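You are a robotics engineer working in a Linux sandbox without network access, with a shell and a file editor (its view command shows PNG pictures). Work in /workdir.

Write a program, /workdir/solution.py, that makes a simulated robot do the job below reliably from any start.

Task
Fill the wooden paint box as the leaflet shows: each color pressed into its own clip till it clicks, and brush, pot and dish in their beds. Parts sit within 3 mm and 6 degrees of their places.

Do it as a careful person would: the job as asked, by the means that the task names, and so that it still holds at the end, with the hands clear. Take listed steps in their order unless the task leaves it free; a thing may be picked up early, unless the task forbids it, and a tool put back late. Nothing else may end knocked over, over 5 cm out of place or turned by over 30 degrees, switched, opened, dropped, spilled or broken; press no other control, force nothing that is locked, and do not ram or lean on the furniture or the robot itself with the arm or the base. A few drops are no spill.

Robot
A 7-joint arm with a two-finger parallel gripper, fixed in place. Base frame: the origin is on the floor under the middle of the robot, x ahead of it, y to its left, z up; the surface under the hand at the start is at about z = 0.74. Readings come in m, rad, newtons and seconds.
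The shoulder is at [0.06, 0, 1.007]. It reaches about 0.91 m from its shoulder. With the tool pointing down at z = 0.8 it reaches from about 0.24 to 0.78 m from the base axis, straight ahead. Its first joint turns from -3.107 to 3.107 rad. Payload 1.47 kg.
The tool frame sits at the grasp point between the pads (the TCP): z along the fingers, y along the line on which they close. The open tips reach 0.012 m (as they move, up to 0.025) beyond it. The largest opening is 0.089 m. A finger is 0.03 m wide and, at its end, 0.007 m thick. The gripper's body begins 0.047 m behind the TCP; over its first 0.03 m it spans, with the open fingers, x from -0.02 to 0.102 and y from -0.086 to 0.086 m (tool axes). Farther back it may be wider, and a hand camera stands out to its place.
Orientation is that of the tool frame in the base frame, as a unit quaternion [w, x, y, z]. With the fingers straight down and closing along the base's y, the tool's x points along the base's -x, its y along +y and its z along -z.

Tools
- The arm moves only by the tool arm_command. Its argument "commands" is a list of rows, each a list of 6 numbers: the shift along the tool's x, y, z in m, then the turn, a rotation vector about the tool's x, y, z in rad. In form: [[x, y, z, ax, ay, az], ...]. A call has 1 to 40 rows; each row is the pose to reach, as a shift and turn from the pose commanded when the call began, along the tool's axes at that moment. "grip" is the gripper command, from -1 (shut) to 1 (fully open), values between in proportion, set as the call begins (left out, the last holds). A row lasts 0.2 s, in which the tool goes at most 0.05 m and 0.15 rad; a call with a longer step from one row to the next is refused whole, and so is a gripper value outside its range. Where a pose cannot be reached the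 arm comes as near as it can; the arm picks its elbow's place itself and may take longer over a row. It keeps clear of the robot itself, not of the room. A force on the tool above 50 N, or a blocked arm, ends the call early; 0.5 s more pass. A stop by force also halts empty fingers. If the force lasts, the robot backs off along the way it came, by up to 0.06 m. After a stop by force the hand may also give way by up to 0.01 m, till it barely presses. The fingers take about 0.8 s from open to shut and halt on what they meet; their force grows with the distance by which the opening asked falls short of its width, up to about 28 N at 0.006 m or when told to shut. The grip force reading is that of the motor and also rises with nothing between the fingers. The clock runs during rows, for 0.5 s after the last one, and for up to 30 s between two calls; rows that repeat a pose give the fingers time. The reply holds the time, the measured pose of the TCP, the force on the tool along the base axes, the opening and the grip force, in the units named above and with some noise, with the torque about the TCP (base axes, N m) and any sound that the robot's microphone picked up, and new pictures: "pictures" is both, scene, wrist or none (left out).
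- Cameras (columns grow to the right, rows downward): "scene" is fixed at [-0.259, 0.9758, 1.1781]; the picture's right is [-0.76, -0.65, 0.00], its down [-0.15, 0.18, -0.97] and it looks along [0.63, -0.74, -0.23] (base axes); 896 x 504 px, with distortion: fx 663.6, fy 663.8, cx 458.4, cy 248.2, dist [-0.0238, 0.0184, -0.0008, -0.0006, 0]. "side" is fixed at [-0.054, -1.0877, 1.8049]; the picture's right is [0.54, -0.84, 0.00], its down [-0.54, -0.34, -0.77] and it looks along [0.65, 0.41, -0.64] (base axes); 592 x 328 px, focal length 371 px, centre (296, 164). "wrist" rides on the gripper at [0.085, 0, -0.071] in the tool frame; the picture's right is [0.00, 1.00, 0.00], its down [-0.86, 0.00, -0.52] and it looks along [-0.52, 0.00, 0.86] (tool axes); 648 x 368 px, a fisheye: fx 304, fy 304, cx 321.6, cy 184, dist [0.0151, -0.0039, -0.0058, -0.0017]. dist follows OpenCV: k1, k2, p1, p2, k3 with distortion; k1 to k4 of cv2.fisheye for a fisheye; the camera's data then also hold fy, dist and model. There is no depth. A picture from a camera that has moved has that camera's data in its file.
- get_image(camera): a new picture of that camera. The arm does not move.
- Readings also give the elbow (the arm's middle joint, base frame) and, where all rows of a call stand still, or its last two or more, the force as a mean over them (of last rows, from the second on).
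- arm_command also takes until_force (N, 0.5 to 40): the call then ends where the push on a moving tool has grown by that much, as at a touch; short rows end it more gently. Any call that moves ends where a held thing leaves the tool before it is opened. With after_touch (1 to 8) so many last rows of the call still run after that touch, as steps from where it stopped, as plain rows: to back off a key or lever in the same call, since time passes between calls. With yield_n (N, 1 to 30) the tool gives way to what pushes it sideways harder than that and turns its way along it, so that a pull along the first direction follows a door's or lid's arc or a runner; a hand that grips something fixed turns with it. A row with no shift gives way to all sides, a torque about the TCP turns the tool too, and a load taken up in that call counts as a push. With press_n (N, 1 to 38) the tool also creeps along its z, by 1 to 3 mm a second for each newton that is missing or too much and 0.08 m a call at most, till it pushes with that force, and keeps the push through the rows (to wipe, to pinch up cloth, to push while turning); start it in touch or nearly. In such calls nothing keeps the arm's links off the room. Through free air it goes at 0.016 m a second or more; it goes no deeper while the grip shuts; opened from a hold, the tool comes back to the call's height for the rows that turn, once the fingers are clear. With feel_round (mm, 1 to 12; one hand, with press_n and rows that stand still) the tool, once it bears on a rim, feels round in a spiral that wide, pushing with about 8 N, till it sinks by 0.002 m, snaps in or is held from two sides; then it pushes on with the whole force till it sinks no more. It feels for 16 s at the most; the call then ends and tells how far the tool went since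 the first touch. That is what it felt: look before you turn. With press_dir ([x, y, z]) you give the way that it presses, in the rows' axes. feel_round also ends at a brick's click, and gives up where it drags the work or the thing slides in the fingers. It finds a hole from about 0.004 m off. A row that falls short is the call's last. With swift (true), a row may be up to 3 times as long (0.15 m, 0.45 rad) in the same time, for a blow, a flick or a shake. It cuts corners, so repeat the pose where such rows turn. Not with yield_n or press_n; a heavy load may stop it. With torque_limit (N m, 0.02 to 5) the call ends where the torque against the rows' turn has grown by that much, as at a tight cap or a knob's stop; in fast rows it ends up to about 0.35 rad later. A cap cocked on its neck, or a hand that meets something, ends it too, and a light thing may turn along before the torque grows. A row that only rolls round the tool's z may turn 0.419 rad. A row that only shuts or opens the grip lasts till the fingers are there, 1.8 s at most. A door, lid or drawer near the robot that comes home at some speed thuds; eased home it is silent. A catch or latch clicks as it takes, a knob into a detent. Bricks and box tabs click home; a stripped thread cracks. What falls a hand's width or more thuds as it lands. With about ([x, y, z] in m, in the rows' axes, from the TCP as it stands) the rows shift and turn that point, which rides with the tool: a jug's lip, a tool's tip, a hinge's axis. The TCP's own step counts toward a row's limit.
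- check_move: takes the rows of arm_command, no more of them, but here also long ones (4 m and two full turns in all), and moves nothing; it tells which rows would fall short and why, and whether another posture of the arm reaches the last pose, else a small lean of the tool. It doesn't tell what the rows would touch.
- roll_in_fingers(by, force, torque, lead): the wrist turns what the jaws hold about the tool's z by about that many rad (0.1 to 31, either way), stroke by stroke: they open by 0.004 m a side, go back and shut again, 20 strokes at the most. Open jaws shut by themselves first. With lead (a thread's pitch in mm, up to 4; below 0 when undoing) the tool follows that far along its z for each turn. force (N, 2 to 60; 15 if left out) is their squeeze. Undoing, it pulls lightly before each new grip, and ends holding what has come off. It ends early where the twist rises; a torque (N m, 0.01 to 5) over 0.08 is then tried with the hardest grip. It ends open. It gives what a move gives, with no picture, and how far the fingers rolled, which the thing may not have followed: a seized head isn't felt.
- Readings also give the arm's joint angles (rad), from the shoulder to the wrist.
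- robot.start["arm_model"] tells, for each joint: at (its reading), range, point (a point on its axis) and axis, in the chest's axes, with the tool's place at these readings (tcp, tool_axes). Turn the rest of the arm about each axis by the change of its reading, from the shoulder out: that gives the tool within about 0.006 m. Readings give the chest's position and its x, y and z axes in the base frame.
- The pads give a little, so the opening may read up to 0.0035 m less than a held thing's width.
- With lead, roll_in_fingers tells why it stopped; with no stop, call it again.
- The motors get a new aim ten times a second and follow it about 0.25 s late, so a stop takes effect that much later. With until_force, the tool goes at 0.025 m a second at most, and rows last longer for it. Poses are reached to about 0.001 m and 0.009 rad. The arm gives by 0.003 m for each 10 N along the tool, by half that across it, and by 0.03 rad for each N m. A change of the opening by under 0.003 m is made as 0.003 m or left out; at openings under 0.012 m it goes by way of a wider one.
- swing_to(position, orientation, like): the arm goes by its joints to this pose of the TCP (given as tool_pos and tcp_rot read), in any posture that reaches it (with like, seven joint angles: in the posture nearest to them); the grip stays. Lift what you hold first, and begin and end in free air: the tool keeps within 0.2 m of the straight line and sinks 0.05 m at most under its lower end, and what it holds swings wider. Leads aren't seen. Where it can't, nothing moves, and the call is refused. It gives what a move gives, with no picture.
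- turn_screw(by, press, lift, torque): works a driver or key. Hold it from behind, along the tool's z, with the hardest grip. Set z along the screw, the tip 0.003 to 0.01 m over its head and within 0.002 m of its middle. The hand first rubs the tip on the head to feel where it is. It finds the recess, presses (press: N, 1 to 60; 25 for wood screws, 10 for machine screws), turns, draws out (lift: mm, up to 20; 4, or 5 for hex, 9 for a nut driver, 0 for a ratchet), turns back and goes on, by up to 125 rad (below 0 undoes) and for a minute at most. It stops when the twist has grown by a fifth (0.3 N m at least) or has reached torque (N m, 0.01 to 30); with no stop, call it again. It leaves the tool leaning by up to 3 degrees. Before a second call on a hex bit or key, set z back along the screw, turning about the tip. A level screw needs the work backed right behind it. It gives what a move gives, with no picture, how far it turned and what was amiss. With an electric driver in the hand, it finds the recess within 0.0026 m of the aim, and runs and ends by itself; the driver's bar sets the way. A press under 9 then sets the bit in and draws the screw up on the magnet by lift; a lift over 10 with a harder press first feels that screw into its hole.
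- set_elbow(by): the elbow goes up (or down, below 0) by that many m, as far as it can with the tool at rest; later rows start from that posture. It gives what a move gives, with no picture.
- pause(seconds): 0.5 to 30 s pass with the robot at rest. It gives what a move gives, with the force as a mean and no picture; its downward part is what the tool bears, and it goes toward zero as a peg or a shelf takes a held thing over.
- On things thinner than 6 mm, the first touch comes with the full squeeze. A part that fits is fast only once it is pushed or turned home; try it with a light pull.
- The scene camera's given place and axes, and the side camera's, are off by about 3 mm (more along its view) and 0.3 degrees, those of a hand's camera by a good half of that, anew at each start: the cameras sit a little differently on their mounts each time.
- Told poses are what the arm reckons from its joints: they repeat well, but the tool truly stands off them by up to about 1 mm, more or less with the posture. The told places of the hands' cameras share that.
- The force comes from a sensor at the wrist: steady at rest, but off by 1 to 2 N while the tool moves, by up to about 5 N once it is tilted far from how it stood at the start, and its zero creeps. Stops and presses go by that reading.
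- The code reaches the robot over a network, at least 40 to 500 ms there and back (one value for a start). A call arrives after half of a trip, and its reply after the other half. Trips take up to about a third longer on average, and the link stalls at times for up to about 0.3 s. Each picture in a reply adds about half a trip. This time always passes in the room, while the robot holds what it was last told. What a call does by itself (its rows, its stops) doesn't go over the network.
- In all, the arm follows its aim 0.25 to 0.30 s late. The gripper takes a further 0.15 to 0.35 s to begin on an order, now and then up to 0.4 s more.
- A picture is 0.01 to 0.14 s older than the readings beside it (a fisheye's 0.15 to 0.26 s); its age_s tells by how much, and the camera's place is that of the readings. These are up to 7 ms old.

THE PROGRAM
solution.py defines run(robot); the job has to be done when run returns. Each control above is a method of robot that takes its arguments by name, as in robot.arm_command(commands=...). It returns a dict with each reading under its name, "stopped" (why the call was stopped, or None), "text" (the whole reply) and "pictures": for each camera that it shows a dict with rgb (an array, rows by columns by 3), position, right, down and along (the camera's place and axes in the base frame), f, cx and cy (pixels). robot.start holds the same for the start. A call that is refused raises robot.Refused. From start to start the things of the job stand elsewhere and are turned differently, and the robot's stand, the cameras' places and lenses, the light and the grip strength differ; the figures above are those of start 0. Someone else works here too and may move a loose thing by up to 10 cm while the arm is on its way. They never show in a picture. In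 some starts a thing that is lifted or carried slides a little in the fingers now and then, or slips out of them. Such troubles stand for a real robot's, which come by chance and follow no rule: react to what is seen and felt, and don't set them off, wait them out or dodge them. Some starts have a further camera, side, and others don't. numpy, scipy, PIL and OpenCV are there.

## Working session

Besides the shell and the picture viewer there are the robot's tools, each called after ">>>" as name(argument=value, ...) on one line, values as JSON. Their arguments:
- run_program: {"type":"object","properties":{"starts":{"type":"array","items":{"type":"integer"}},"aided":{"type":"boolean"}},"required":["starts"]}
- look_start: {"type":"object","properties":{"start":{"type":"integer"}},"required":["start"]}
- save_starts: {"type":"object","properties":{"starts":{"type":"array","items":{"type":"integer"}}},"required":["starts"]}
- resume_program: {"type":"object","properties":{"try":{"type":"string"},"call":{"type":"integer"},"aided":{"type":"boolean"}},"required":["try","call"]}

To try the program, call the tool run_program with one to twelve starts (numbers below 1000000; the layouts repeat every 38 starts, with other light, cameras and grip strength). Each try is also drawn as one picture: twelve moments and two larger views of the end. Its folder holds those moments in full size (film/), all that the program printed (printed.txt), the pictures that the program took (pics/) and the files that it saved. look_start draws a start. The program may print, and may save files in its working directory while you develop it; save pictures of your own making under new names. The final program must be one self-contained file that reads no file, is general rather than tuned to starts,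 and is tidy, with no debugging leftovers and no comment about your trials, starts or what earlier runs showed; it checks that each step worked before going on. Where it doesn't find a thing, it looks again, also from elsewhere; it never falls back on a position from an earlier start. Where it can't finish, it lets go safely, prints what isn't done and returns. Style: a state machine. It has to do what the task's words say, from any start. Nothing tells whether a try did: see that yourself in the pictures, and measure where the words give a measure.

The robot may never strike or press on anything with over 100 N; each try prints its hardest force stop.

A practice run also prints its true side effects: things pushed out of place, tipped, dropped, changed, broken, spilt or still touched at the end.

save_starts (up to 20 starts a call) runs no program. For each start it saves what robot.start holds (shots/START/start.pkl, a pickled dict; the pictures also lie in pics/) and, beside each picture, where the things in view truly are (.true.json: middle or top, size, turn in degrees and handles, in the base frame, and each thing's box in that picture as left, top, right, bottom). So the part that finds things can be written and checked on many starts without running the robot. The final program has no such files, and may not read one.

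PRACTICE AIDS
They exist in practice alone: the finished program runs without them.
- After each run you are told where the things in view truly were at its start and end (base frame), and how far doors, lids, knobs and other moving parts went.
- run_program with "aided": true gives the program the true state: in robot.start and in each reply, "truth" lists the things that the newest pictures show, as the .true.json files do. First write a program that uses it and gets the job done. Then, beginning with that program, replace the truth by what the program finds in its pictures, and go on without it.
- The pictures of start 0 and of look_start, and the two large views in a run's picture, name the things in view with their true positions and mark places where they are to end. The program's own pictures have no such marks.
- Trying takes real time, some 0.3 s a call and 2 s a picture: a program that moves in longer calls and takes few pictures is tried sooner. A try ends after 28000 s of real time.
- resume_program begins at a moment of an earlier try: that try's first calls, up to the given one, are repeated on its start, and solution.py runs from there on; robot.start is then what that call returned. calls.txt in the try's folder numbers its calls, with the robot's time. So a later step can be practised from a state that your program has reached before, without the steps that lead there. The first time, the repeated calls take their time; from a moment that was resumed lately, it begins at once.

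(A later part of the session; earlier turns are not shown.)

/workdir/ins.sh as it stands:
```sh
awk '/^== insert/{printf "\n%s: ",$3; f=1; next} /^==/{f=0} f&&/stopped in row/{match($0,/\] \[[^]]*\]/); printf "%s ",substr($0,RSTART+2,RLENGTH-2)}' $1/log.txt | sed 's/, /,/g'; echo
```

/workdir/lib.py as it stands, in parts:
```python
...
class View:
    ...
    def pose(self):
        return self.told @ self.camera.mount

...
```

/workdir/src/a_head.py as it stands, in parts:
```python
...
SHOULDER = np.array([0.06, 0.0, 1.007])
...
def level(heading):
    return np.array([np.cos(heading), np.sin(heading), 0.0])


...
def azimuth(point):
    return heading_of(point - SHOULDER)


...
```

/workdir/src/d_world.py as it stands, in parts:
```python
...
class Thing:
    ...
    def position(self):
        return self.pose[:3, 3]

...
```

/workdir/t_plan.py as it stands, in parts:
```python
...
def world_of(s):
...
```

```bash
cd /workdir && cat src/d3_things.py src/d4_grasp.py
```

```text
# ---------------------------------------------------------------- finding the loose things

def chroma(colors):
    logs = np.log(colors + 12)
    return logs[..., (0, 2)] - logs[..., 1:2]


def oddness(views, world, grid):
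    """For each point of a level grid, how unlike the mat and the table it looks in the views that show it best."""
    total, weights = np.zeros((2,) + grid.shape[:2])
    surfaces = ((world.on_mat(grid, 0.01) & ~world.in_box(grid, -0.01), world.on_mat(grid, -0.025)),
                (~world.on_mat(grid, -0.01) & ~world.by_leaflet(grid), ~world.on_mat(grid, 0.015)))
    for view in views:
        pixels = view.project(grid)
        steepness = unit(view.position - grid)[..., 2]
        seen = view.sees(pixels) & (steepness > 0.6)
        tints = chroma(cv2.GaussianBlur(view.colors(pixels), (0, 0), 1.0))
        unlike = np.full(grid.shape[:2], 8.0)
        for core, extent in surfaces:
            plain = tints[seen & core]
            if len(plain) > 300:
                usual = np.median(plain, axis=0)
                distances = np.linalg.norm(plain - usual, axis=1)
                scatter = np.cov(plain[distances < np.percentile(distances, 85)].T) + np.eye(2) * 0.015 ** 2
                scaled = (tints[extent] - usual) @ np.linalg.cholesky(np.linalg.inv(scatter))
                unlike[extent] = np.minimum(unlike[extent], np.linalg.norm(scaled, axis=-1))
        total += seen * steepness ** 10 * unlike
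        weights += seen * steepness ** 10
    return total / (weights + 1e-9)


def spots(views, world, half):
    """Places round the box where something lies."""
    grid = overhead_grid(world.mat @ make_pose((0, -0.1, 0.011)), half, 0.002)
    return blobs(grid, (oddness(views, world, grid) > 4.5) & ~world.in_box(grid, -0.004) & ~world.by_leaflet(grid))


def changes(before, after, world):
    """Places in the box that look different in two pictures, each given with the box's pose at its time."""
    local = overhead_grid(make_pose(BOX_HEIGHT * UP), BOX_HALF, 0.002)
    logs, seen = [], True
    for view, box in (before, after):
        pixels = view.project(apply(box, local))
        logs.append(np.log(view.colors(pixels) + 12))
        seen = seen & view.sees(pixels)
    difference = logs[1] - logs[0]
    difference = np.abs(difference - np.median(difference[seen], axis=0)).max(axis=-1)
    return blobs(apply(world.box, local), seen & (difference > 0.1))


def blobs(grid, odd):
    """The middles of the patches in a mask over a grid, the plainest first."""
    crowd, found = cv2.GaussianBlur(odd.astype(np.float32), (0, 0), 4), []
    while crowd.max() > 0.4 and len(found) < 45:
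        row, column = np.unravel_index(crowd.argmax(), crowd.shape)
        found.append(grid[row, column])
        cv2.circle(crowd, (int(column), int(row)), 11, 0, -1)
    return found


def resting_ways(world, look, near):
    """The ways in which a pan, the dish or the pot may lie near a place, as (axes, heights of what it lies on)."""
    def spun(axes, span):
        return [turn(np.radians(heading) * UP) @ axes for heading in range(0, span, 12)]

    size = HALF_SIZES[kind_of(look)].max() + 0.006
    on_side, on_end = turn((0, np.pi / 2, 0)), turn((np.pi / 2, 0, 0))
    if look in ("dish", "pot"):
        upright, fallen = [np.eye(3)], spun(on_side, 360)
    else:
        span = 180 if look == "blank" else 360
        upright, fallen = spun(np.eye(3), 180), spun(on_side, span) + spun(on_end, span)
    levels = world.levels_near(near, size / 2)
    ways = [(axes, levels) for axes in upright + fallen]
    for lean, levels in world.leans_near(near, size):
        ways += [(turn(lean) @ axes, levels) for axes in upright]
    return ways


def search(views, look, near, radius, ways):
    """The thing near a place, lying in about one of these ways, whose outline fits the pictures best."""
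    outline, kind = OUTLINES[look], kind_of(look)
    offsets = overhead_grid(np.eye(4), (radius, radius), 0.0018).reshape(-1, 3)
    offsets = offsets[np.linalg.norm(offsets, axis=1) < radius + 0.001]
    guesses = []
    for axes, levels in ways:
        pose = make_pose(near + height_of(kind, axes) * UP, axes)
        shifts = np.vstack([offsets + (height - near[2]) * UP for height in levels])
        merits = merit(*support(views, pose, outline[::2], shifts, 1.3))
        guesses.append((merits.max(), shifted(pose, shifts[merits.argmax()])))
    guesses.sort(key=lambda guess: -guess[0])
    return best_of(views, [fitted(views, look, pose) for _, pose in guesses[:5]])


def fitted(views, look, pose, reaches=(4, 3, 2, 2)):
    """Refines a guess. One picture alone says too little about height and lean to change them much."""
    spreads = FREE if len(views) > 1 else FLAT if np.abs(pose[2, :3]).max() > 0.999 else LEANING
    return Thing(look, refine(views, pose, OUTLINES[look], spreads, reaches))


def best_of(views, things):
    return max(things, key=lambda thing: merit(*support(views, thing.pose, OUTLINES[thing.look]))[0])


def read_tint(views, pan):
    """The tint of a pan's paint, or None where no picture shows the paint."""
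    middle, normal = apply(pan.pose, PAINT_HALF[None] * UP)[0], pan.pose[:3, 2]
    tints = []
    for view in views:
        paint = view.project(overhead_grid(shifted(pan.pose, middle - pan.position), (0.005, 0.009), 0.002))
        border = view.project(apply(pan.pose, patch(rectangle(PAINT_HALF + 0.0006, 0.008), WHITE)[:, 0]))
        if (normal @ unit(view.position - middle) > 0.25 and view.sees(paint).all()
                and quality([view], pan.pose, PAINTS[pan.look]) > 0.35):
            color = np.median(view.colors(paint).reshape(-1, 3), axis=0)
            white = np.percentile(view.colors(border).mean(axis=-1), 70)
            tints.append([*chroma(color), np.log((color.mean() + 12) / (white + 12)) + 0.3 * (1 - normal[2])])
    return np.mean(tints, axis=0) if tints else None


def search_pan(views, world, near, radius):
    """Looks for a pan by its paint, else as a plain block whose paint is white or turned away."""
    pan = search(views, "pan", near, radius, resting_ways(world, "pan", near))
    if quality(views, pan.pose, PAINTS["pan"]) < 0.75:
        block = search(views, "blank", near, radius, resting_ways(world, "blank", near)).pose
        ways = itertools.product(PAINTS, (block, block @ make_pose(axes=turn((0, np.pi, 0)))))
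        pan = best_of(views, [pan] + [fitted(views, look, pose, (2, 2)) for look, pose in ways])
    pan.tint = read_tint(views, pan)
    return pan


def search_brush(views, world, near, radius, heading):
    levels = world.levels_near(near, HALF_SIZES["brush"][0])
    ways = [(turn((heading + aside) * UP) @ turn((0, dip, 0)), levels)
            for aside in np.radians(np.arange(-4, 5, 2)) for dip in (0, -0.05, 0.05, -0.1, 0.1)]
    brush = search(views, "brush", near, radius, ways)
    along = brush.pose[:3, 0]
    across = unit(np.cross(UP, along))
    brush.pose[:3, :3] = np.column_stack([along, across, np.cross(along, across)])
    return brush


def settled(views, world, thing):
    """Where a thing lies flat on the ground, fits it again with that knowledge."""
    ups = thing.pose[:3, :3].T * np.sign(thing.pose[2, :3, None])
    up = ups[np.argmax(ups[:, 2])]
    pose = turned_about(thing.pose, thing.position, swing(up, UP))
    height = world.ground(thing.position) + height_of(thing.kind, pose[:3, :3])
    if angle_between(up, UP) < (0.025 if thing.kind == "brush" else 0.14) and abs(height - pose[2, 3]) < 0.004:
        thing.pose = refine(views, pose, OUTLINES[thing.look], LEVEL, (2, 2))
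        thing.pose[2, 3] = height
    return thing


def confirmed(views, world, thing):
    """The thing, if every picture bears it out; else None."""
    shares = [quality([view], thing.pose, OUTLINES[thing.look]) for view in views]
    return settled(views, world, thing) if min(shares) > 0.4 and np.mean(shares) > 0.6 else None


def recognise(views, world, place):
    """The pan, dish or pot that these pictures show near a place, or None."""
    options = [search_pan(views, world, place, 0.01)]
    if options[0].look == "white" or quality(views, options[0].pose, PAINTS["pan"]) < 0.75:
        options += [search(views, kind, place, 0.02, resting_ways(world, kind, place)) for kind in ("dish", "pot")]
    return confirmed(views, world, best_of(views, options))


def views_of(views, point, size=0.02):
    """The two views that show a place best."""
    showing = [view for view in views if view.sees(view.project(point + circle(size, 0, 8))).all()]
    return sorted(showing, key=lambda view: np.linalg.norm(view.position - point))[:2]


def find_brush(views, world):
    """Finds the brush by its blue handle."""
    handle_half = np.array([(HALF_SIZES["brush"][0] + BRUSH_BAND[0]) / 2, 0.006])
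    handle = match_rectangle(views, world.mat_height + 0.008, BLUE, handle_half, 0.01, 0.002)
    headings = heading_of(handle[:3, 0]) + np.array([0, np.pi])
    offset = HALF_SIZES["brush"][0] - handle_half[0]
    for view in views_of(views, handle[:3, 3], 0.03):
        ways = [search_brush([view], world, handle[:3, 3] + offset * level(heading), 0.012, heading) for heading in headings]
        brush = confirmed([view], world, best_of([view], ways))
        if brush:
            return brush
    return None


def discover(views, world, places):
    """Adds the plainly colored pans at these places to the world; other unexplained places become doubts."""
    for place in places:
        if world.explains(place, 0.008) or any(np.linalg.norm(place - doubt) < 0.03 for doubt in world.doubts):
            continue
        for view in views_of(views, place):
            pan = search([view], "pan", place, 0.01, resting_ways(world, "pan", place))
            pan.tint = read_tint([view], pan)
            if (pan.tint is not None and quality([view], pan.pose, PAINTS["pan"]) > 0.65 and pan.tilt < FALLEN
                    and confirmed([view], world, pan) and not world.explains(pan.position, 0.002)):
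                world.loose.append(pan)
                break
        else:
            world.doubts.append(place)
    world.doubts = [doubt for doubt in world.doubts if not world.explains(doubt, 0.008)]


def paint_side(views, pan):
    """Decides which of its two broad faces a fallen pan has its paint on."""
    flipped = pan.pose @ make_pose(axes=turn((0, np.pi, 0)))
    ways = [Thing(look, pose) for look in PAINTS for pose in (pan.pose, flipped)]
    pan = max(ways, key=lambda way: merit(*support(views, way.pose, PAINTS[way.look], slack=0.8))[0])
    pan.tint = read_tint(views, pan) if pan.look == "pan" else None
    return pan


def finger_play(view, opening):
    """How far both fingers stand aside from the tool's middle, from the outer edges of their dark tips."""
    ticks, depths = np.arange(-0.0045, 0.0045, 0.0001), tip_reach(opening) - np.arange(0.005, 0.013, 0.001)
    edges = []
    for side in (1, -1):
        points = np.stack(np.broadcast_arrays(0.015, side * (opening / 2 + 0.007) + ticks, depths[:, None]), axis=-1)
        profile = np.sqrt(view.colors(view.project(apply(view.tool, points))).mean(axis=-1)).mean(axis=0)
        rise = side * (profile[8:] - profile[:-8])
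        first = np.flatnonzero(rise >= min(0.6 * rise.max(), rise.max()))[0 if side > 0 else -1]
        near = np.abs(np.arange(len(rise)) - first) < 10
        edges.append(np.average(ticks[4:-4], weights=np.maximum(near * (rise - 0.7 * rise[near].max()), 1e-9)))
    return np.mean(edges)


def seen_in_hand(view, thing, held, opening):
    """A thing's pose in the hand as the picture shows it, or None where it has slid too far.

    Of a pan only the paint's near edge shows well in the shadow of the hand; the fingers tell the rest.
    """
    outline, spreads, limit = OUTLINES[thing.look], (0.003, 0.002), 0.005
    if thing.kind == "pan":
        held = shifted(held, (0, finger_play(view, opening) - held[1, 3], 0))
        near_edge = apply(held, PAINTS["pan"][:, 0])[:, 0] > held[0, 3] + 0.009
        outline, spreads, limit = PAINTS["pan"][near_edge], (0.003, 0), 0.003
    slide = adjust(lambda values, _: view.tool @ shifted(held, (*values, 0)), spreads, [view], outline, (7, 4, 2, 2))
    held = shifted(held, (*slide, 0))
    shown = thing.look == "white" or quality([view], view.tool @ held, outline) > 0.3
    return held if shown and abs(slide[0]) < limit else None


def sits_right(views, world, name):
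    """Whether the pictures show the named thing in its place, well within 3 mm and 6 degrees."""
    place = world.place_of(name)
    look = "pan" if name in COLORS[1:] else name
    outline = PAINTS.get(look, OUTLINES[look])
    pose = refine(views, place, outline, FLAT, (2, 2) if name == "white" else (7, 4, 2, 2))
    askew = 0 if name in ("dish", "pot") else angle_between(pose[:3, 0], place[:3, 0])
    return quality(views, pose, outline) > 0.25 and np.linalg.norm((pose - place)[:3, 3]) < 0.0026 and askew < 0.09


# ---------------------------------------------------------------- planning how to take and set down a thing

# The plain grasp, with which a thing fits its place: how far the tips reach below its middle, and how far the
# fingers stand aside so that they pass the pan that is already in the next clip.
PLAIN_SINK = {"pan": 0.001, "brush": 0.003, "dish": -0.001, "pot": -0.005}
PLAIN_ASIDE = {"pan": 0.004, "brush": 0.0, "dish": 0.0, "pot": 0.0}
APPROACH, LEAST_GAP = 0.035, 0.0008


@dataclass
class Grasp:
    """Where the tool closes on a thing, how wide that is, how far the fingers open, and whence they come."""
    tool: np.ndarray
    width: float
    opening: float
    plain: bool

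    @property
    def retreat(self):
        closing, along = self.tool[:3, 1], self.tool[:3, 2]
        return APPROACH * unit(unit(UP - closing[2] * closing) - along)


def closing_lines(thing):
    """The directions in which the fingers may close on a thing, with its width there and a cost.

    The brush may also be taken askew, so that it swings into line as the fingers close.
    """
    axes, half = thing.pose[:3, :3], HALF_SIZES[thing.kind]
    if thing.kind == "pan":
        lines = [(axes[:, axis], 2 * half[axis], cost) for axis, cost in ((1, 0), (0, 0.15), (2, 3))]
    elif thing.kind == "brush":
        lines = [(axes @ turn((0, 0, skew)) @ turn((roll, 0, 0))[:, 1], 2 * half[1], abs(roll) + 2.5 * abs(skew))
                 for roll in (0, -0.12, 0.12, -0.24, 0.24) for skew in np.radians(np.arange(-60, 61, 15))]
    else:
        lines = [(axes @ level(heading), 2 * half[0], 0) for heading in np.radians(np.arange(0, 180, 15))]
    return [(side * line, width, cost + abs(line[2])) for line, width, cost in lines if abs(line[2]) < 0.55
            for side in (1, -1)]


def squared_up(held, kind):
    """A thing's pose in the tool frame once the closing pads have centred and aligned it."""
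    pivot = held[:3, 3]
    if kind == "pan":
        face = held[:3, np.argmax(np.abs(held[1, :3]))]
        spin = swing(face, (0, np.sign(face[1]), 0))
    else:
        axis = held[:3, 0 if kind == "brush" else 2]
        spin = swing(axis, axis * (1, 0, 1))
        if kind == "brush":
            pivot = pivot + axis * (axis @ ((0, 0, tip_reach(0)) - pivot))
    return shifted(turned_about(held, pivot, spin), (0, -pivot[1], 0))


def pad_contact(thing, tools, closing, width):
    """For each tool pose, how deep inside the pads' borders the best-held point of a thing's flank lies."""
    half = HALF_SIZES[thing.kind]
    if thing.kind == "pan":
        reach = (half - 0.003) * (np.abs(closing @ thing.pose[:3, :3]) < 0.5)
    else:
        reach = (half - 0.003) * ((1, 0, 0) if thing.kind == "brush" else (0, 0, 1))
    held = apply(np.linalg.inv(tools) @ thing.pose, np.unique(block_points(-reach, reach, 0.002), axis=0))
    return np.minimum(0.015 - np.abs(held[..., 0]), tip_reach(width) - held[..., 2]).max(axis=-1)


def grasp_choices(thing):
    """Grasps within the arm's reach as (cost, tool pose, width, plain), the cheapest first."""
    is_brush, choices = thing.kind == "brush", []
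    offsets = (0, 0.02, -0.02, 0.04, -0.04, 0.058, -0.058) if is_brush else (0, 0.005, -0.005, 0.01, -0.01)
    pitch, raised, offset = np.array(list(itertools.product(
        np.radians(np.arange(-60, 61, 10)), (0, -0.004, 0.002, 0.004, 0.006, 0.009), offsets))).T
    for closing, width, cost in closing_lines(thing):
        square = thing.tilt < 0.14 and cost < 0.1
        along = turn(pitch[:, None] * closing) @ (-thing.pose[:3, 2] if square else unit(closing[2] * closing - UP))
        across = np.cross(closing, along)
        slide = offset[:, None] * (thing.pose[:3, 0] if is_brush else across) + PLAIN_ASIDE[thing.kind] * across
        places = thing.position + slide + (PLAIN_SINK[thing.kind] - raised - tip_reach(width))[:, None] * along
        tools = make_pose(places, np.stack(np.broadcast_arrays(across, closing, along), axis=-1))
        contact = pad_contact(thing, tools, closing, width)
        plain = square & (pitch == 0) & (raised == 0) & (np.abs(offset) < (0.03 if is_brush else 0.001))
        costs = cost + ~plain + np.abs(pitch) + 10 * np.abs(offset) + 150 * np.maximum(0.006 - contact, 0)
        lowest = apply(tools, fingertip_points(width)[::3])[..., 2].min(axis=-1)
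        foot = thing.position[2] - height_of(thing.kind, thing.pose[:3, :3]) - MAT_THICKNESS
        for k in np.flatnonzero(reachable(tools) & (contact > 0.0018) & (lowest > foot)):
            choices.append((costs[k], tools[k], width, plain[k]))
    return sorted(choices, key=lambda choice: choice[0])


def grasps(world, thing, failed):
    """Yields grasps that keep clear of everything else, the best first. Those like a failed one come late."""
    waiting = []
    for cost, tool, width, plain in grasp_choices(thing):
        while waiting and waiting[0][0] <= cost:
            yield waiting.pop(0)[1]
        twist = lean_and_twist(tool)[1]
        grasp = Grasp(tool, width, width + 0.011, plain)
        cost += 0.03 * abs(twist + np.pi / 2) + 1.5 * sum(alike(tool, other) for other in failed)
        cost += passage_cost(world, thing, grasp) if abs(twist) < MAX_TWIST else np.inf
        if cost < np.inf:
            waiting = sorted(waiting + [(cost, grasp)], key=lambda pair: pair[0])
    yield from (grasp for _, grasp in waiting)


def alike(tool, other):
    return np.linalg.norm(tool[:3, 3] - other[:3, 3]) < 0.02 and np.abs(tool - other)[:3, :3].max() < 0.3


def passage_cost(world, thing, grasp):
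    """What the narrowness of a grasp's way in costs, infinite where it is blocked. Fits the opening to the room."""
    others, cost, span = world.obstacles(without=thing), 0.0, grasp.width
    way = [shifted(grasp.tool, share * grasp.retreat) for share in (0, 0.3, 0.6, 1)]
    if not reachable(way[-1]) or clearance(way[:1], fingertip_points(grasp.width), others)[0] < LEAST_GAP:
        return np.inf
    skew = np.arcsin(abs(grasp.tool[:3, 1] @ thing.pose[:3, 0])) if thing.kind == "brush" else 0
    if skew > 0.1:
        span = grasp.width / np.cos(skew) + 0.025 * np.tan(skew)
        swung = grasp.tool @ squared_up(np.linalg.inv(grasp.tool) @ thing.pose, thing.kind)
        ends = [apply(pose, body_points(thing.kind)) for pose in (thing.pose, swung)]
        swept = np.vstack([ends[0] + share * (ends[1] - ends[0]) for share in (0.25, 0.5, 0.75, 1)])
        if clearance([np.eye(4)], swept, world.furniture() + world.kit(without=thing))[0] < 0.004:
            return np.inf
        cost += 1.5 * (clearance([np.eye(4)], swept, world.rests())[0] < 0)
    for grasp.opening, extra in ((span + 0.011, 0), (span + 0.005, 0.4)):
        gap = min(clearance(way, fingertip_points(opening), others).min() for opening in (grasp.width, grasp.opening))
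        blocks = others + [(thing.pose, HALF_SIZES[thing.kind])]
        if gap > LEAST_GAP and clearance(way, hand_points(grasp.opening), blocks).min() > 0.006:
            return cost + extra + 300 * max(0.0028 - gap, 0)
    return np.inf


def release_attitudes(kind, held, width):
    """Tool attitudes over level ground from which a held thing settles upright, or at least nearer to it.

    Each comes with the TCP's height at the first touch. The fingers close along the base's y.
    """
    load = apply(held, body_points(kind))
    upward = held[:3, 2]
    if kind == "brush":
        upright = np.arctan(held[2, 0] / held[0, 0])
        pitches = [upright]
    elif abs(upward[1]) > 0.5:
        pitches = [0.0]
    else:
        upright = np.arctan2(upward[0], -upward[2])
        pitches = [upright - np.sign(upright) * short for short in (0, 0.26, 0.5)]
        if abs(upright) > 2.0:
            pitches = [upright - np.sign(upright) * (np.pi / 2 + short) for short in (0, 0.2)]
    attitudes = []
    for pitch in pitches:
        axes = pointing_down(0) @ turn((0, pitch, 0))
        thing, tips, hand = (-(points @ axes[2]).min() for points in (load, fingertip_points(width), hand_points(width)))
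        if abs(pitch) < 1.15 and tips < thing + 0.003 and hand < thing - 0.012:
            attitudes.append((axes, max(thing, tips)))
    return attitudes


def free_places(world, thing):
    """Level places with room round them, the handiest first."""
    grid = overhead_grid(world.mat @ make_pose((0, -0.08, 0)), (0.44, 0.24), 0.02).reshape(-1, 3)
    size = HALF_SIZES[thing.kind].max()
    blocks = world.furniture() + world.parts(without=thing) + [(make_pose(doubt), np.full(3, 0.02)) for doubt in world.doubts]
    room = np.min([block_distance(grid, *block) for block in blocks], axis=0) - size
    reach = np.linalg.norm((grid - SHOULDER)[:, :2], axis=1)
    even = world.on_mat(grid, size + 0.015) | ~world.on_mat(grid, -size - 0.025)
    costs = (np.linalg.norm(grid - thing.position, axis=1) + 8 * np.maximum(0.05 - room, 0)
             + 2 * np.maximum(np.abs(reach - 0.48) - 0.1, 0))
    grid[:, 2] = world.ground(grid)
    return [grid[k] for k in np.argsort(costs) if even[k] and room[k] > 0.012 and 0.3 < reach[k] < 0.66]


def plan_set_down(world, thing, held, width, tool):
    """The tool pose at which a held thing, or a finger, touches a free place; or None."""
    load = apply(held, body_points(thing.kind))
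    others = world.furniture() + world.parts(without=thing)
    for axes, height in release_attitudes(thing.kind, held, width):
        for place in free_places(world, thing)[:25]:
            goals = []
            for heading in np.radians(np.arange(0, 360, 20)):
                spun = turn(heading * UP) @ axes
                goal = make_pose(place + height * UP - (spun @ held[:3, 3]) * (1, 1, 0), spun)
                twist = lean_and_twist(goal)[1]
                if abs(twist) < MAX_TWIST - 0.4 and reachable(goal):
                    goals.append((0.2 * abs(twist - lean_and_twist(tool)[1]) - spun[:, 2] @ level(azimuth(place)), goal))
            for _, goal in sorted(goals, key=lambda pair: pair[0])[:6]:
                points = (load, fingertip_points(width + 0.012), hand_points(width + 0.012))
                if min(clearance([goal], part, others)[0] for part in points) > 0.015:
                    return goal
    return None


def plan_grasp(world, thing, failed):
    """A plain grasp, or else one with which the thing can be set down within easy reach of a plain one."""
    for grasp in itertools.islice(grasps(world, thing, failed), 400):
        held = squared_up(np.linalg.inv(grasp.tool) @ thing.pose, thing.kind)
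        if grasp.plain or plan_set_down(world, thing, held, grasp.width, grasp.tool) is not None:
            return grasp
    raise Setback("no room to take it")
```

```bash
cd /workdir && cat src/e_arm.py src/z_dev.py; cat t_plan.py; cat stat.sh
```

```text
# ---------------------------------------------------------------- the arm

class Arm:
    """Sends poses to the robot and keeps track of the commanded pose and the latest readings."""

    def __init__(self, robot):
        self.robot, self.camera, self.clicked = robot, Camera(), False
        self.read(robot.start)
        self.aim = self.tool

    def read(self, reply):
        w, x, y, z = reply["tcp_rot"]
        self.reply, self.opening = reply, reply["finger_gap"]
        self.tool = make_pose(reply["tool_pos"], Rotation.from_quat([x, y, z, w]).as_matrix())
        self.force = np.array(reply.get("mean force", reply["contact_force"]))
        heard = " ".join(line for line in reply["text"].splitlines() if line.startswith("heard"))
        self.clicked |= "snap" in heard or "click" in heard

    def view(self):
        """The picture of the latest reply, or else a new one."""
        pictures = self.reply.get("pictures") or {}
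        if "wrist" not in pictures:
            pictures = self.robot.get_image(camera="wrist")["pictures"]
        return View(pictures["wrist"], self.tool, self.opening, self.camera)

    def rows_to(self, poses):
        steps = np.linalg.inv(self.aim) @ np.array(poses)
        return np.hstack([steps[:, :3, 3], rotvec_of(steps[:, :3, :3])]).tolist()

    def send(self, poses, opening=None, picture=False, **options):
        """One call through these poses. Tells whether it ran to its end."""
        if opening is not None:
            options["grip"] = float(np.clip(2 * opening / FULL_OPENING - 1, -1, 1))
        if picture:
            options["pictures"] = "wrist"
        self.read(self.robot.arm_command(commands=self.rows_to(poses), **options))
        self.aim = self.tool if self.reply["stopped"] else poses[-1]
        return not self.reply["stopped"]

    def is_at(self, goal):
        slip = np.linalg.inv(goal) @ self.tool
        return np.linalg.norm(slip[:3, 3]) < 0.004 and np.linalg.norm(rotvec_of(slip[:3, :3])) < 0.03

    def follow(self, poses, opening=None, picture=False):
        """Goes through free air, in as many calls as it takes, and lets the arm come to rest before a picture."""
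        poses = list(poses)
        while poses:
            turns = np.linalg.norm(np.array(self.rows_to(poses[:35]))[:, 3:], axis=1)
            count = int(np.argmax(turns > 2.8)) or len(turns)
            part, poses = poses[:count], poses[count:]
            shoot = picture and not poses
            if not self.send(part + part[-1:] * (5 if shoot else 1), opening, shoot) or not self.is_at(part[-1]):
                self.aim = self.tool
                raise Setback(f"the arm did not get there ({self.reply['stopped'] or 'out of reach'})")
            opening = None

    def correct_to(self, goal):
        """Goes to a near goal from where the tool is measured to be, which makes up for the last move's error."""
        self.aim = self.tool
        self.follow(line_between(self.aim, goal, 0.015))

    def feel(self, goal, step=0.004):
        """Goes straight toward the goal until it touches. Tells whether it touched."""
        start = self.aim[:3, 3]
        count = int(np.clip(np.ceil(np.linalg.norm(goal[:3, 3] - start) / step), 1, 40))
        poses = [make_pose(position, goal[:3, :3]) for position in np.linspace(start, goal[:3, 3], count + 1)[1:]]
        if self.send(poses, until_force=TOUCH_FORCE):
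            return False
        if "force" not in self.reply["stopped"]:
            raise Setback(self.reply["stopped"])
        line = unit(goal[:3, 3] - start)
        self.aim = shifted(goal, line * (line @ (self.tool - goal)[:3, 3]))
        return True

    def push_down(self, force, idle):
        """Bears down with about this force and gives way sideways, so that the work is not dragged along."""
        load = self.force - idle
        step = load * (1, 1, 0) / SIDE_STIFFNESS - max(force - load[2], 1.0) / DOWN_STIFFNESS * UP
        return self.send([shifted(self.aim, step)] * 3)

    def feel_round(self):
        """Bears lightly on a rim and circles until the held thing sinks in."""
        self.send([self.aim] * 3, press_n=8, feel_round=3)
        self.aim = self.tool

    def set_opening(self, opening):
        self.send([self.aim], opening)

    @property
    def contorted(self):
        """Whether the upper arm has rolled over or the wrist has bent through, which brings joints near their ends."""
        joints = self.reply["joint angles"]
        return abs(joints[2]) > 1.5 or joints[5] < 0

    def keep_elbow_up(self):
        """The elbow wanders sideways over many moves; this brings it back over the line from shoulder to wrist."""
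        line = wrist_centre(self.tool) - SHOULDER
        if angle_between(np.cross(line, self.reply["elbow"] - SHOULDER), np.cross(line, UP)) > 0.6:
            self.read(self.robot.set_elbow(by=0.4))

    def swing_to(self, goal):
        """Goes by the joints into the plain elbow-up posture."""
        x, y, z, w = Rotation.from_matrix(goal[:3, :3]).as_quat().tolist()
        like = [azimuth(goal[:3, 3]), 0.0, 0.0, 2.0, 0.0, 1.3, -lean_and_twist(goal)[1]]
        self.read(self.robot.swing_to(position=goal[:3, 3].tolist(), orientation=[w, x, y, z],
                                      like=[float(angle) for angle in like]))
        self.aim = goal if self.is_at(goal) else self.tool


# ---- DEV
import pickle
LOG=[]; PICS=[]
def _log(*a):
    LOG.append(' '.join(str(np.round(x,4).tolist()) if isinstance(x,(np.ndarray,np.floating,float)) else str(x) for x in a))
def _wrap(cls,name):
    f=getattr(cls,name)
    def g(self,*a,**k):
        _log('==',name,self.name,'t',self.arm.reply['time_s'],'call',CALLS[0])
        STATE[0]=name+' '+str(self.name)
        try: return f(self,*a,**k)
        except Exception as e:
            _log('!!',repr(e),self.arm.reply['text'].replace('\n',' / ')[:400]); raise
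        finally:
            if name in('inspect','clarify') :
                for t in ([self.thing] if name=='inspect' else self.world.loose):
                    if t: _log('   thing',t.look,t.position,'tilt',round(np.degrees(t.tilt)),t.tint,None if t.tint is None else min(COLORS,key=lambda c:tint_gap(t.tint,c)))
                if name=='clarify': _log('   doubts',np.array(self.world.doubts))
            if name=='take' and self.grasp: _log('   grasp',self.grasp.plain,self.grasp.width,self.grasp.opening,np.degrees(angle_between(self.grasp.tool[:3,2],-UP)).round(),'gap',self.arm.opening,None if self.held is None else self.held[:3,3])
            if name in('check_one','find_the_box') and self.world: _log('   box',self.world.box[:3,3],np.degrees(heading_of(self.world.box[:3,0])).round(2))
    g.__name__=name; setattr(cls,name,g)
STATE=['']; CALLS=[0]; JOB=[None]
for n in 'find_the_box survey clarify inspect take carry insert press lay_brush check_one set_down recover check_all finish go_home'.split(): _wrap(Job,n)
_read=Arm.read
def read(self,reply):
    _read(self,reply); CALLS[0]+=1
    if STATE[0].split(' ')[0] in('insert','press','lay_brush','set_down','take','find_the_box') or reply.get('stopped'):
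        j=JOB[0]; rel=''
        if j and j.world and STATE[0].split(' ')[0] in('insert','lay_brush') and j.held is not None: rel=(((self.tool@j.held)[:3,3]-j.world.place_of(j.name)[:3,3])@j.world.box[:3,:3]*1e3).round(1)
        _log('     ',self.tool[:3,3],rel,'F',self.force.round(1),'gap',self.opening,(reply.get('stopped') or '')[:60],[l for l in reply['text'].splitlines() if l.startswith('heard')] or '')
Arm.read=read
_keu=Arm.keep_elbow_up
def keu(self):
    a=self.reply; _keu(self)
    if a is not self.reply: _log('   elbow',np.array(a['elbow']),np.array(self.reply['elbow']),np.array(a['joint angles']).round(1),np.array(self.reply['joint angles']).round(1),(np.array(a['tool_pos'])-self.reply['tool_pos'])*1e3,self.reply['time_s']-a['time_s'],self.reply['stopped'])
Arm.keep_elbow_up=keu
_view=Arm.view
def view(self):
    v=_view(self); p=dict(self.reply['pictures']['wrist']); p['rgb']=cv2.imencode('.png',p['rgb'])[1]
    j=JOB[0]
    PICS.append(dict(state=STATE[0],picture=p,tool=self.tool,opening=self.opening,truth=self.reply.get('truth'),mount=self.camera.mount,gains=self.camera.gains,box=j.world and j.world.box,mat=j.world and j.world.mat,held=j.held,seated=j.world and list(j.world.seated),joints=self.reply['joint angles']))
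    v.index=len(PICS)-1; _log('      pic',v.index)
    return v
Arm.view=view
_ho=seen_in_hand
def seen_in_hand(view,thing,held,opening):
    r=_ho(view,thing,held,opening)
    _log('   inhand',None if r is None else ((r-held)[:3,3]*1e3).round(2))
    return r
_sr=sits_right
def sits_right(views,world,name):
    place=world.place_of(name); look="pan" if name in COLORS[1:] else name; outline=PAINTS.get(look,OUTLINES[look])
    pose=refine(views,place,outline,FLAT,(2,2) if name=='white' else (7,4,2,2)); r=_sr(views,world,name)
    _log('   sits',name,r,((pose-place)[:3,3]@place[:3,:3]*1e3).round(1),np.degrees(angle_between(pose[:3,0],place[:3,0])).round(1),quality(views,pose,outline).round(2))
    return r
def run(robot):
    import traceback
    JOB[0]=Job(robot)
    try: JOB[0].run()
    except Exception: print(traceback.format_exc()[-900:])
    print('t',JOB[0].arm.reply['time_s'],'pics',len(PICS),'calls',CALLS[0])
    open('log.txt','w').write('\n'.join(LOG)); pickle.dump(PICS,open('pics.pkl','wb'))
from lib import *
from truth import truth
from dv import tname,data
import time,sys
def world_of(s):
    T=truth(s) if s!=1 else data(1)[9]['truth']
    if 'wooden paint box' not in T: return None,None
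    b=np.array(T['wooden paint box']['centre'])-[0,0,0.01]
    box=make_pose(b,turn((0,0,-np.pi/2))); W=World(box,box@make_pose((0,MAT_FROM_BOX,0))); N={}
    for k in LEAFLET_ORDER:
        t=T[tname(k)]; R=turn(np.radians(t['yaw'])*UP); p=np.array(t['centre']); kind=kind_of(k)
        if kind=='brush':
            p[2]=max(p[2],0.755)
        elif t['tilt']>80: R=R@turn((0,np.pi/2,0))
        elif t['tilt']>3:
            L=W.leans_near(p,0.03)[0][0]; R=turn(unit(L)*np.radians(t['tilt']))@R
        N[k]=Thing(kind,make_pose(p,R)); W.loose.append(N[k])
    return W,N
if __name__=='__main__':
  for s in map(int,sys.argv[1:]):
    W,N=world_of(s)
    if W is None: continue
    o=[];t0=time.time()
    for k in LEAFLET_ORDER:
        th=N[k]; r=np.linalg.norm((th.position-SHOULDER)[:2])
        vp=[W.viewpoint(th.position,azimuth(th.position)+a) is not None for a in(np.pi/2,-np.pi/2)]
        if not all(vp): o.append(f'{k}:NOVIEW{vp}')
        try:
            g=plan_grasp(W,th,[])
            if not g.plain:
                held=squared_up(np.linalg.inv(g.tool)@th.pose,th.kind); d=plan_set_down(W,th,held,g.width,g.tool)
                if k=='brush' or np.degrees(th.tilt)<1: o.append(f'{k}(r{r:.2f},t{np.degrees(th.tilt):.0f})w{g.width*1e3:.0f}+{(g.opening-g.width)*1e3:.0f} lean{np.degrees(angle_between(g.tool[:3,2],-UP)):.0f}>{np.degrees(angle_between(d[:3,2],-UP)):.0f}/t{np.degrees(angle_between((d@held)[:3,2],UP)):.0f} c{pad_contact(th,g.tool[None],g.tool[:3,1],g.width)[0]*1e3:.0f}')
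        except Setback: o.append(f'{k}(r{r:.2f},t{np.degrees(th.tilt):.0f}) FAIL')
        W.loose.remove(th); W.seated.append(k)
    print(s,round(time.time()-t0),' | '.join(o),flush=True)
for d in runs/$1_*; do echo "## $d"; sh ins.sh $d | tr '\n' ' ' | sed -E 's/([a-z]{3})[a-z]*: /\1/g'; echo; grep -E 'inhand' $d/log.txt | tr '\n' ' ' | sed 's/   inhand//g; s/, 0.0\]/]/g; s/, /,/g; s/  */ /g'; echo; grep -E 'sits (brush|dish|pot)' $d/log.txt | tail -3 | tr '\n' ' '; echo; done
```

```bash
cd /workdir && ls runs/015_start67 && cat runs/015_start67/printed.txt && grep -n -A200 '== inspect brush' runs/015_start67/log.txt | cut -c1-220 | head -150
```

```text
calls.txt
film
film.png
log.txt
pics
pics.pkl
printed.txt
solution.py
take, brush: the fingers did not close on it
take, brush: the fingers did not close on it
take, brush: the fingers did not close on it
take, brush: no room to take it
take, brush: no room to take it
take, brush: no room to take it
take, brush: no room to take it
take, brush: no room to take it
take, brush: no room to take it
take, brush: no room to take it
Not done: brush, dish, pot
t 2384.4 pics 326 calls 732
565:== inspect brush t 1038.1 call 394
566-      pic 103
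567-      pic 104
568-   thing brush [0.6952, 0.5341, 0.7543] tilt 0 None None
569-== take brush t 1050.6 call 397
570-      [0.7001, 0.4879, 0.8109]  F [-0.8, -0.6, -0.4] gap 0.0787  
571-      pic 105
572-      [0.7045, 0.5003, 0.7816]  F [-0.7, 0.3, 3.5] gap 0.0792  
573-      [0.7044, 0.4987, 0.7799]  F [0.3, -2.6, 4.6] gap 0.0  
574-      [0.7043, 0.4985, 0.7798]  F [-1.0, -0.8, 0.5] gap 0.078  
575-!! Setback('the fingers did not close on it') time_s: 1063.3 / tool_pos: [0.7043, 0.4985, 0.7798] / tcp_rot: [-0.203, 0.757, 0.558, 0.274] / contact_force: [-0.4, -0.8, -0.2] / mean force: [-1.0, -0.85, 0.46] / momen
576-   grasp False 0.012 0.0783 40.0 gap 0.078 None
577-== recover brush t 1063.3 call 401
578-== go_home brush t 1063.3 call 401
579-      pic 106
580-== survey brush t 1074.3 call 406
581-      pic 107
582-      pic 108
583-      pic 109
584-      pic 110
585-      pic 111
586-      pic 112
587-      pic 113
588-      pic 114
589-      pic 115
590-      pic 116
591-      pic 117
592-      pic 118
593-      pic 119
594-== clarify brush t 1120.3 call 419
595-      pic 120
596-      pic 121
597-      pic 122
598-      pic 123
599-      pic 124
600-      pic 125
601-      pic 126
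602-      pic 127
603-   thing brush [0.7045, 0.539, 0.7581] tilt 3 None None
604-   thing dish [0.6071, 0.0413, 0.7583] tilt 0 None None
605-   thing pot [0.7258, 0.078, 0.7653] tilt 0 None None
606-   doubts [[0.5173, 0.2755, 0.7683], [0.4838, 0.2212, 0.7683]]
607:== inspect brush t 1171.4 call 431
608-      pic 128
609-      pic 129
610-   thing brush [0.7047, 0.5387, 0.7543] tilt 0 None None
611-== take brush t 1184.6 call 434
612-      [0.6782, 0.5169, 0.8155]  F [-0.4, -0.5, -0.2] gap 0.0888  
613-   elbow [0.3129, 0.1372, 1.0821] [0.2961, 0.1591, 1.0959] [0.4, 1.2, 0.6, 1.0, -0.8, 0.6, -1.2] [0.5, 1.1, 0.3, 1.0, -0.4, 0.5, -1.4] [0.4, -0.3, 0.7] 2.5 None
614-      [0.6822, 0.5219, 0.8114]  F [-0.6, -0.6, -0.6] gap 0.078  
615-      pic 130
616-      [0.6868, 0.5342, 0.7817]  F [-0.2, -0.3, 2.8] gap 0.078  
617-      [0.6854, 0.5329, 0.7783]  F [1.0, -2.2, 3.5] gap 0.0  
618-      [0.6854, 0.5336, 0.7781]  F [-0.7, -1.1, 0.1] gap 0.0785  
619-!! Setback('the fingers did not close on it') time_s: 1198.3 / tool_pos: [0.6854, 0.5336, 0.7781] / tcp_rot: [-0.208, 0.748, 0.569, 0.271] / contact_force: [-0.6, -0.9, -0.1] / mean force: [-0.71, -1.06, 0.06] / mome
620-   grasp False 0.012 0.0783 40.0 gap 0.0785 None
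621-== recover brush t 1198.3 call 439
622-== go_home brush t 1198.3 call 439
623-      pic 131
624-== survey brush t 1209.2 call 444
625-      pic 132
626-      pic 133
627-      pic 134
628-      pic 135
629-      pic 136
630-      pic 137
631-      pic 138
632-      pic 139
633-      pic 140
634-      pic 141
635-      pic 142
636-      pic 143
637-      pic 144
638-== clarify brush t 1259.8 call 457
639-      pic 145
640-      pic 146
641-      pic 147
642-      pic 148
643-      pic 149
644-      pic 150
645-      pic 151
646-      pic 152
647-      pic 153
648-      pic 154
649-      pic 155
650-      pic 156
651-      pic 157
652-      pic 158
653-   elbow [0.1911, 0.2641, 1.0512] [0.169, 0.2708, 1.064] [1.0, 1.3, 0.6, 0.9, -0.9, 0.4, -1.1] [1.1, 1.2, 0.3, 0.9, -0.5, 0.4, -1.3] [0.0, -0.1, -0.2] 2.2 None
654-      pic 159
655-      pic 160
656-      pic 161
657-      pic 162
658-   thing brush [0.7216, 0.544, 0.7491] tilt 0 None None
659-   thing dish [0.6072, 0.0412, 0.7583] tilt 0 None None
660-   thing pot [0.7257, 0.0779, 0.7653] tilt 0 None None
661-   doubts [[0.5212, 0.2694, 0.7683], [0.4893, 0.2631, 0.7683], [0.4817, 0.2251, 0.7683], [0.4573, 0.3395, 0.7593], [0.4273, 0.3815, 0.7593], [0.4292, 0.6255, 0.7593], [0.481, 0.8495, 0.7593], [0.303, 0.8494, 0.7593]]
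662:== inspect brush t 1380.5 call 485
663-      pic 163
664-      pic 164
665-   thing brush [0.7158, 0.546, 0.7543] tilt 0 None None
666-== take brush t 1393.9 call 488
667-      [0.6702, 0.5522, 0.812]  F [-0.2, -0.1, -0.4] gap 0.0785  
668-      pic 165
669-      [0.6823, 0.5562, 0.782]  F [0.1, -0.3, 3.0] gap 0.0787  
670-      [0.6822, 0.5557, 0.781]  F [-2.0, 1.1, 4.3] gap 0.0  
671-      [0.6814, 0.5553, 0.7784]  F [-0.6, -1.1, 1.7] gap 0.078  
672-!! Setback('the fingers did not close on it') time_s: 1405.7 / tool_pos: [0.6814, 0.5553, 0.7784] / tcp_rot: [-0.045, 0.932, 0.123, 0.338] / contact_force: [-0.2, -0.2, -0.3] / mean force: [-0.61, -1.07, 1.67] / mome
673-   grasp False 0.012 0.0783 40.0 gap 0.078 None
674-== recover brush t 1405.7 call 492
675-== go_home brush t 1405.7 call 492
676-      pic 166
677-== survey brush t 1417.0 call 497
678-      pic 167
679-      pic 168
680-      pic 169
681-      pic 170
682-      pic 171
683-      pic 172
684-      pic 173
685-      pic 174
686-      pic 175
687-      pic 176
688-      pic 177
689-      pic 178
690-      pic 179
691-== clarify brush t 1472.2 call 510
692-      pic 180
693-      pic 181
694-      pic 182
695-      pic 183
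696-      pic 184
697-      pic 185
698-      pic 186
699-      pic 187
700-      pic 188
701-      pic 189
702-      pic 190
703-   elbow [0.1951, 0.2651, 1.024] [0.155, 0.279, 1.0469] [1.0, 1.4, 0.8, 0.7, -1.1, 0.6, -2.1] [1.2, 1.3, 0.0, 0.8, -0.1, 0.4, -2.4] [-0.2, 0.0, -0.9] 2.2 None
704-      pic 191
705-   elbow [0.1199, 0.2909, 1.029] [0.137, 0.2851, 1.0421] [1.5, 1.4, -0.6, 0.7, 0.9, 0.5, 2.1] [1.4, 1.3, -0.3, 0.8, 0.4, 0.4, 2.3] [0.0, 0.0, -0.4] 2.4 None
706-      pic 192
707-      pic 193
708-   thing brush [0.7207, 0.5524, 0.7581] tilt 2 None None
709-   thing dish [0.6071, 0.0413, 0.7583] tilt 0 None None
710-   thing pot [0.7258, 0.0777, 0.7653] tilt 0 None None
711-   doubts [[0.5036, 0.2214, 0.7683], [0.4676, 0.2211, 0.7683], [0.4933, 0.2613, 0.7683], [0.7315, -0.4006, 0.7593], [0.7635, -0.4006, 0.7593], [0.6835, -0.4006, 0.7593], [0.6435, -0.4006, 0.7593], [0.5955, -0.4006, 0
712:== inspect brush t 1573.5 call 533
713-      pic 194
714-      pic 195
```

View /workdir/runs/015_start67/film.png

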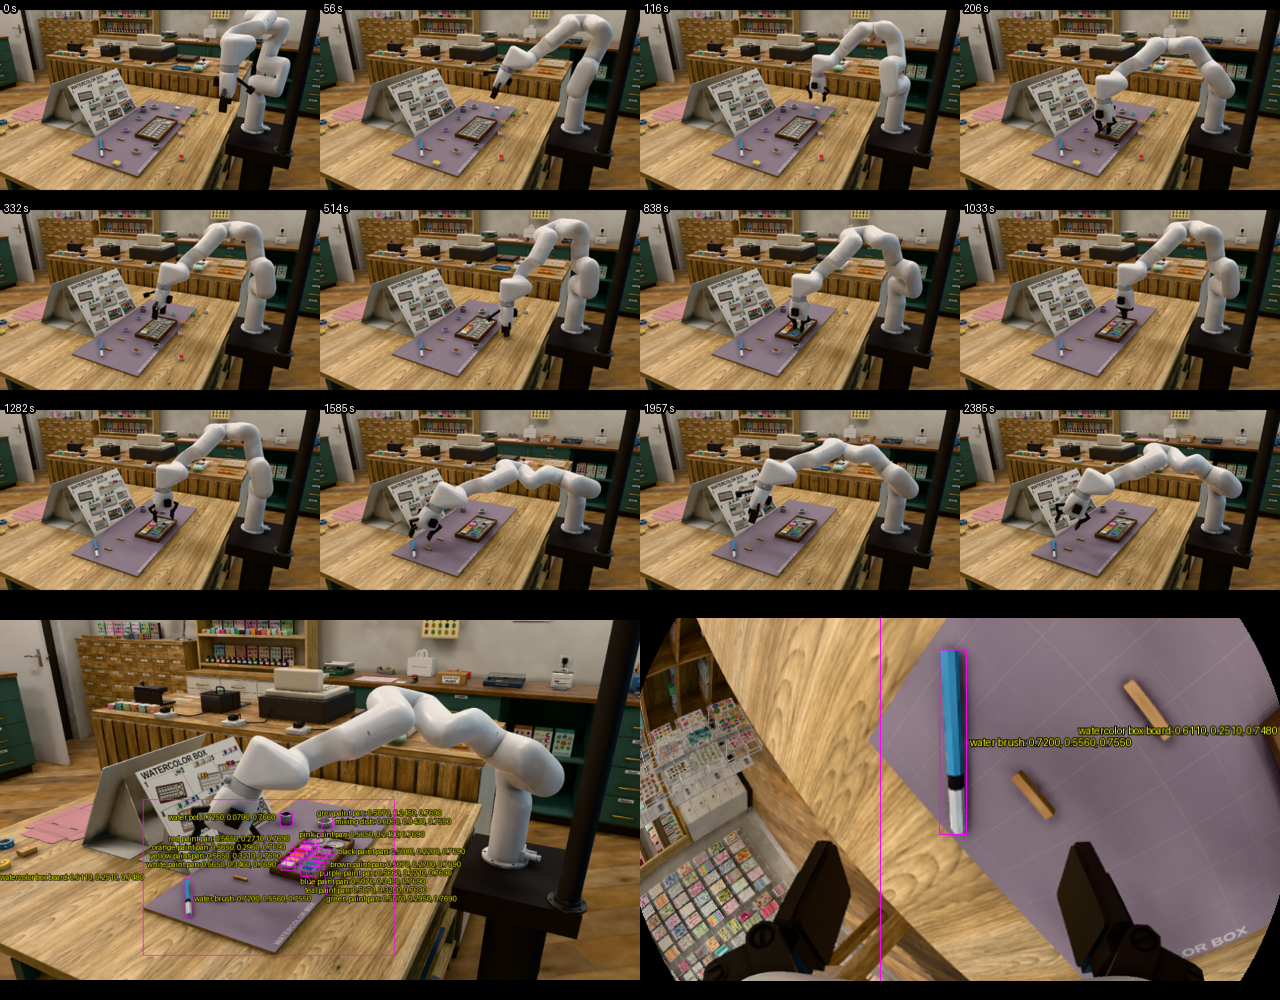

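```bash
cd /workdir && export OMP_NUM_THREADS=1 OPENBLAS_NUM_THREADS=1; cat truth.py; cat > t_br.py <<'E'
from t_plan import *
for s in range(38):
    W,N=world_of(s)
    if W is None: print(s,'none'); continue
    th=N['brush']; r=np.linalg.norm((th.position-SHOULDER)[:2])
    off=np.degrees(np.arccos(abs(th.pose[:3,0]@level(azimuth(th.position)))))
    loc=(th.position-W.mat[:3,3])@W.mat[:3,:3]
    rs=[np.linalg.norm((t.position-SHOULDER)[:2]) for t in W.loose if t.kind!='brush']
    print(s,f'r {r:.3f} off-radial {off:.0f} matxy {loc[:2].round(3)} z {th.position[2]:.3f} others max r {max(rs):.3f}')
E
python t_br.py
```

```text
import json,glob,numpy as np
def truth(s):
    T={}
    for f in glob.glob(f'shots/{s}/pics/*.true.json'):
        for t in json.load(open(f))['things']: T[t['name']]=t
    return T
0 r 0.688 off-radial 13 matxy [-0.265  0.062] z 0.755 others max r 0.658
1 r 0.740 off-radial 0 matxy [-0.369  0.022] z 0.755 others max r 0.710
2 none
3 r 0.762 off-radial 55 matxy [-0.376  0.001] z 0.755 others max r 0.681
4 r 0.807 off-radial 26 matxy [-0.342  0.048] z 0.758 others max r 0.731
5 r 0.776 off-radial 44 matxy [-0.257  0.061] z 0.755 others max r 0.726
6 r 0.740 off-radial 75 matxy [-0.251  0.102] z 0.755 others max r 0.670
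7 r 0.712 off-radial 46 matxy [-0.311  0.031] z 0.755 others max r 0.690
8 r 0.727 off-radial 27 matxy [-0.353  0.019] z 0.755 others max r 0.672
9 r 0.655 off-radial 27 matxy [-0.269  0.067] z 0.755 others max r 0.743
10 r 0.773 off-radial 43 matxy [-0.276  0.075] z 0.755 others max r 0.698
11 r 0.744 off-radial 30 matxy [-0.243  0.134] z 0.755 others max r 0.695
12 r 0.818 off-radial 21 matxy [-0.306  0.05 ] z 0.755 others max r 0.767
13 r 0.732 off-radial 56 matxy [-0.322  0.081] z 0.755 others max r 0.690
14 r 0.740 off-radial 29 matxy [-0.255  0.124] z 0.755 others max r 0.727
15 none
16 r 0.741 off-radial 12 matxy [-0.244  0.1  ] z 0.755 others max r 0.736
17 r 0.834 off-radial 41 matxy [-0.256  0.128] z 0.755 others max r 0.744
18 r 0.751 off-radial 11 matxy [-0.222  0.071] z 0.755 others max r 0.742
19 r 0.761 off-radial 24 matxy [-0.308  0.071] z 0.755 others max r 0.738
20 r 0.737 off-radial 47 matxy [-0.225  0.084] z 0.755 others max r 0.690
21 r 0.729 off-radial 55 matxy [-0.259  0.034] z 0.763 others max r 0.741
22 r 0.818 off-radial 38 matxy [-0.304  0.081] z 0.755 others max r 0.739
23 r 0.689 off-radial 64 matxy [-0.221 -0.005] z 0.755 others max r 0.749
24 r 0.701 off-radial 70 matxy [-0.251  0.083] z 0.760 others max r 0.674
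25 r 0.846 off-radial 8 matxy [-0.252  0.081] z 0.755 others max r 0.824
26 r 0.752 off-radial 78 matxy [-0.258  0.136] z 0.755 others max r 0.691
27 r 0.712 off-radial 88 matxy [-0.322  0.057] z 0.755 others max r 0.716
28 r 0.691 off-radial 37 matxy [-0.281  0.056] z 0.763 others max r 0.664
29 r 0.829 off-radial 88 matxy [-0.285  0.083] z 0.755 others max r 0.779
30 r 0.820 off-radial 66 matxy [-0.282  0.114] z 0.755 others max r 0.751
31 none
32 r 0.639 off-radial 68 matxy [-0.249  0.089] z 0.755 others max r 0.808
33 none
34 r 0.824 off-radial 35 matxy [-0.279  0.103] z 0.760 others max r 0.759
35 r 0.782 off-radial 64 matxy [-0.365 -0.01 ] z 0.755 others max r 0.697
36 r 0.803 off-radial 24 matxy [-0.34   0.022] z 0.755 others max r 0.789
37 r 0.789 off-radial 73 matxy [-0.273  0.081] z 0.755 others max r 0.746
```

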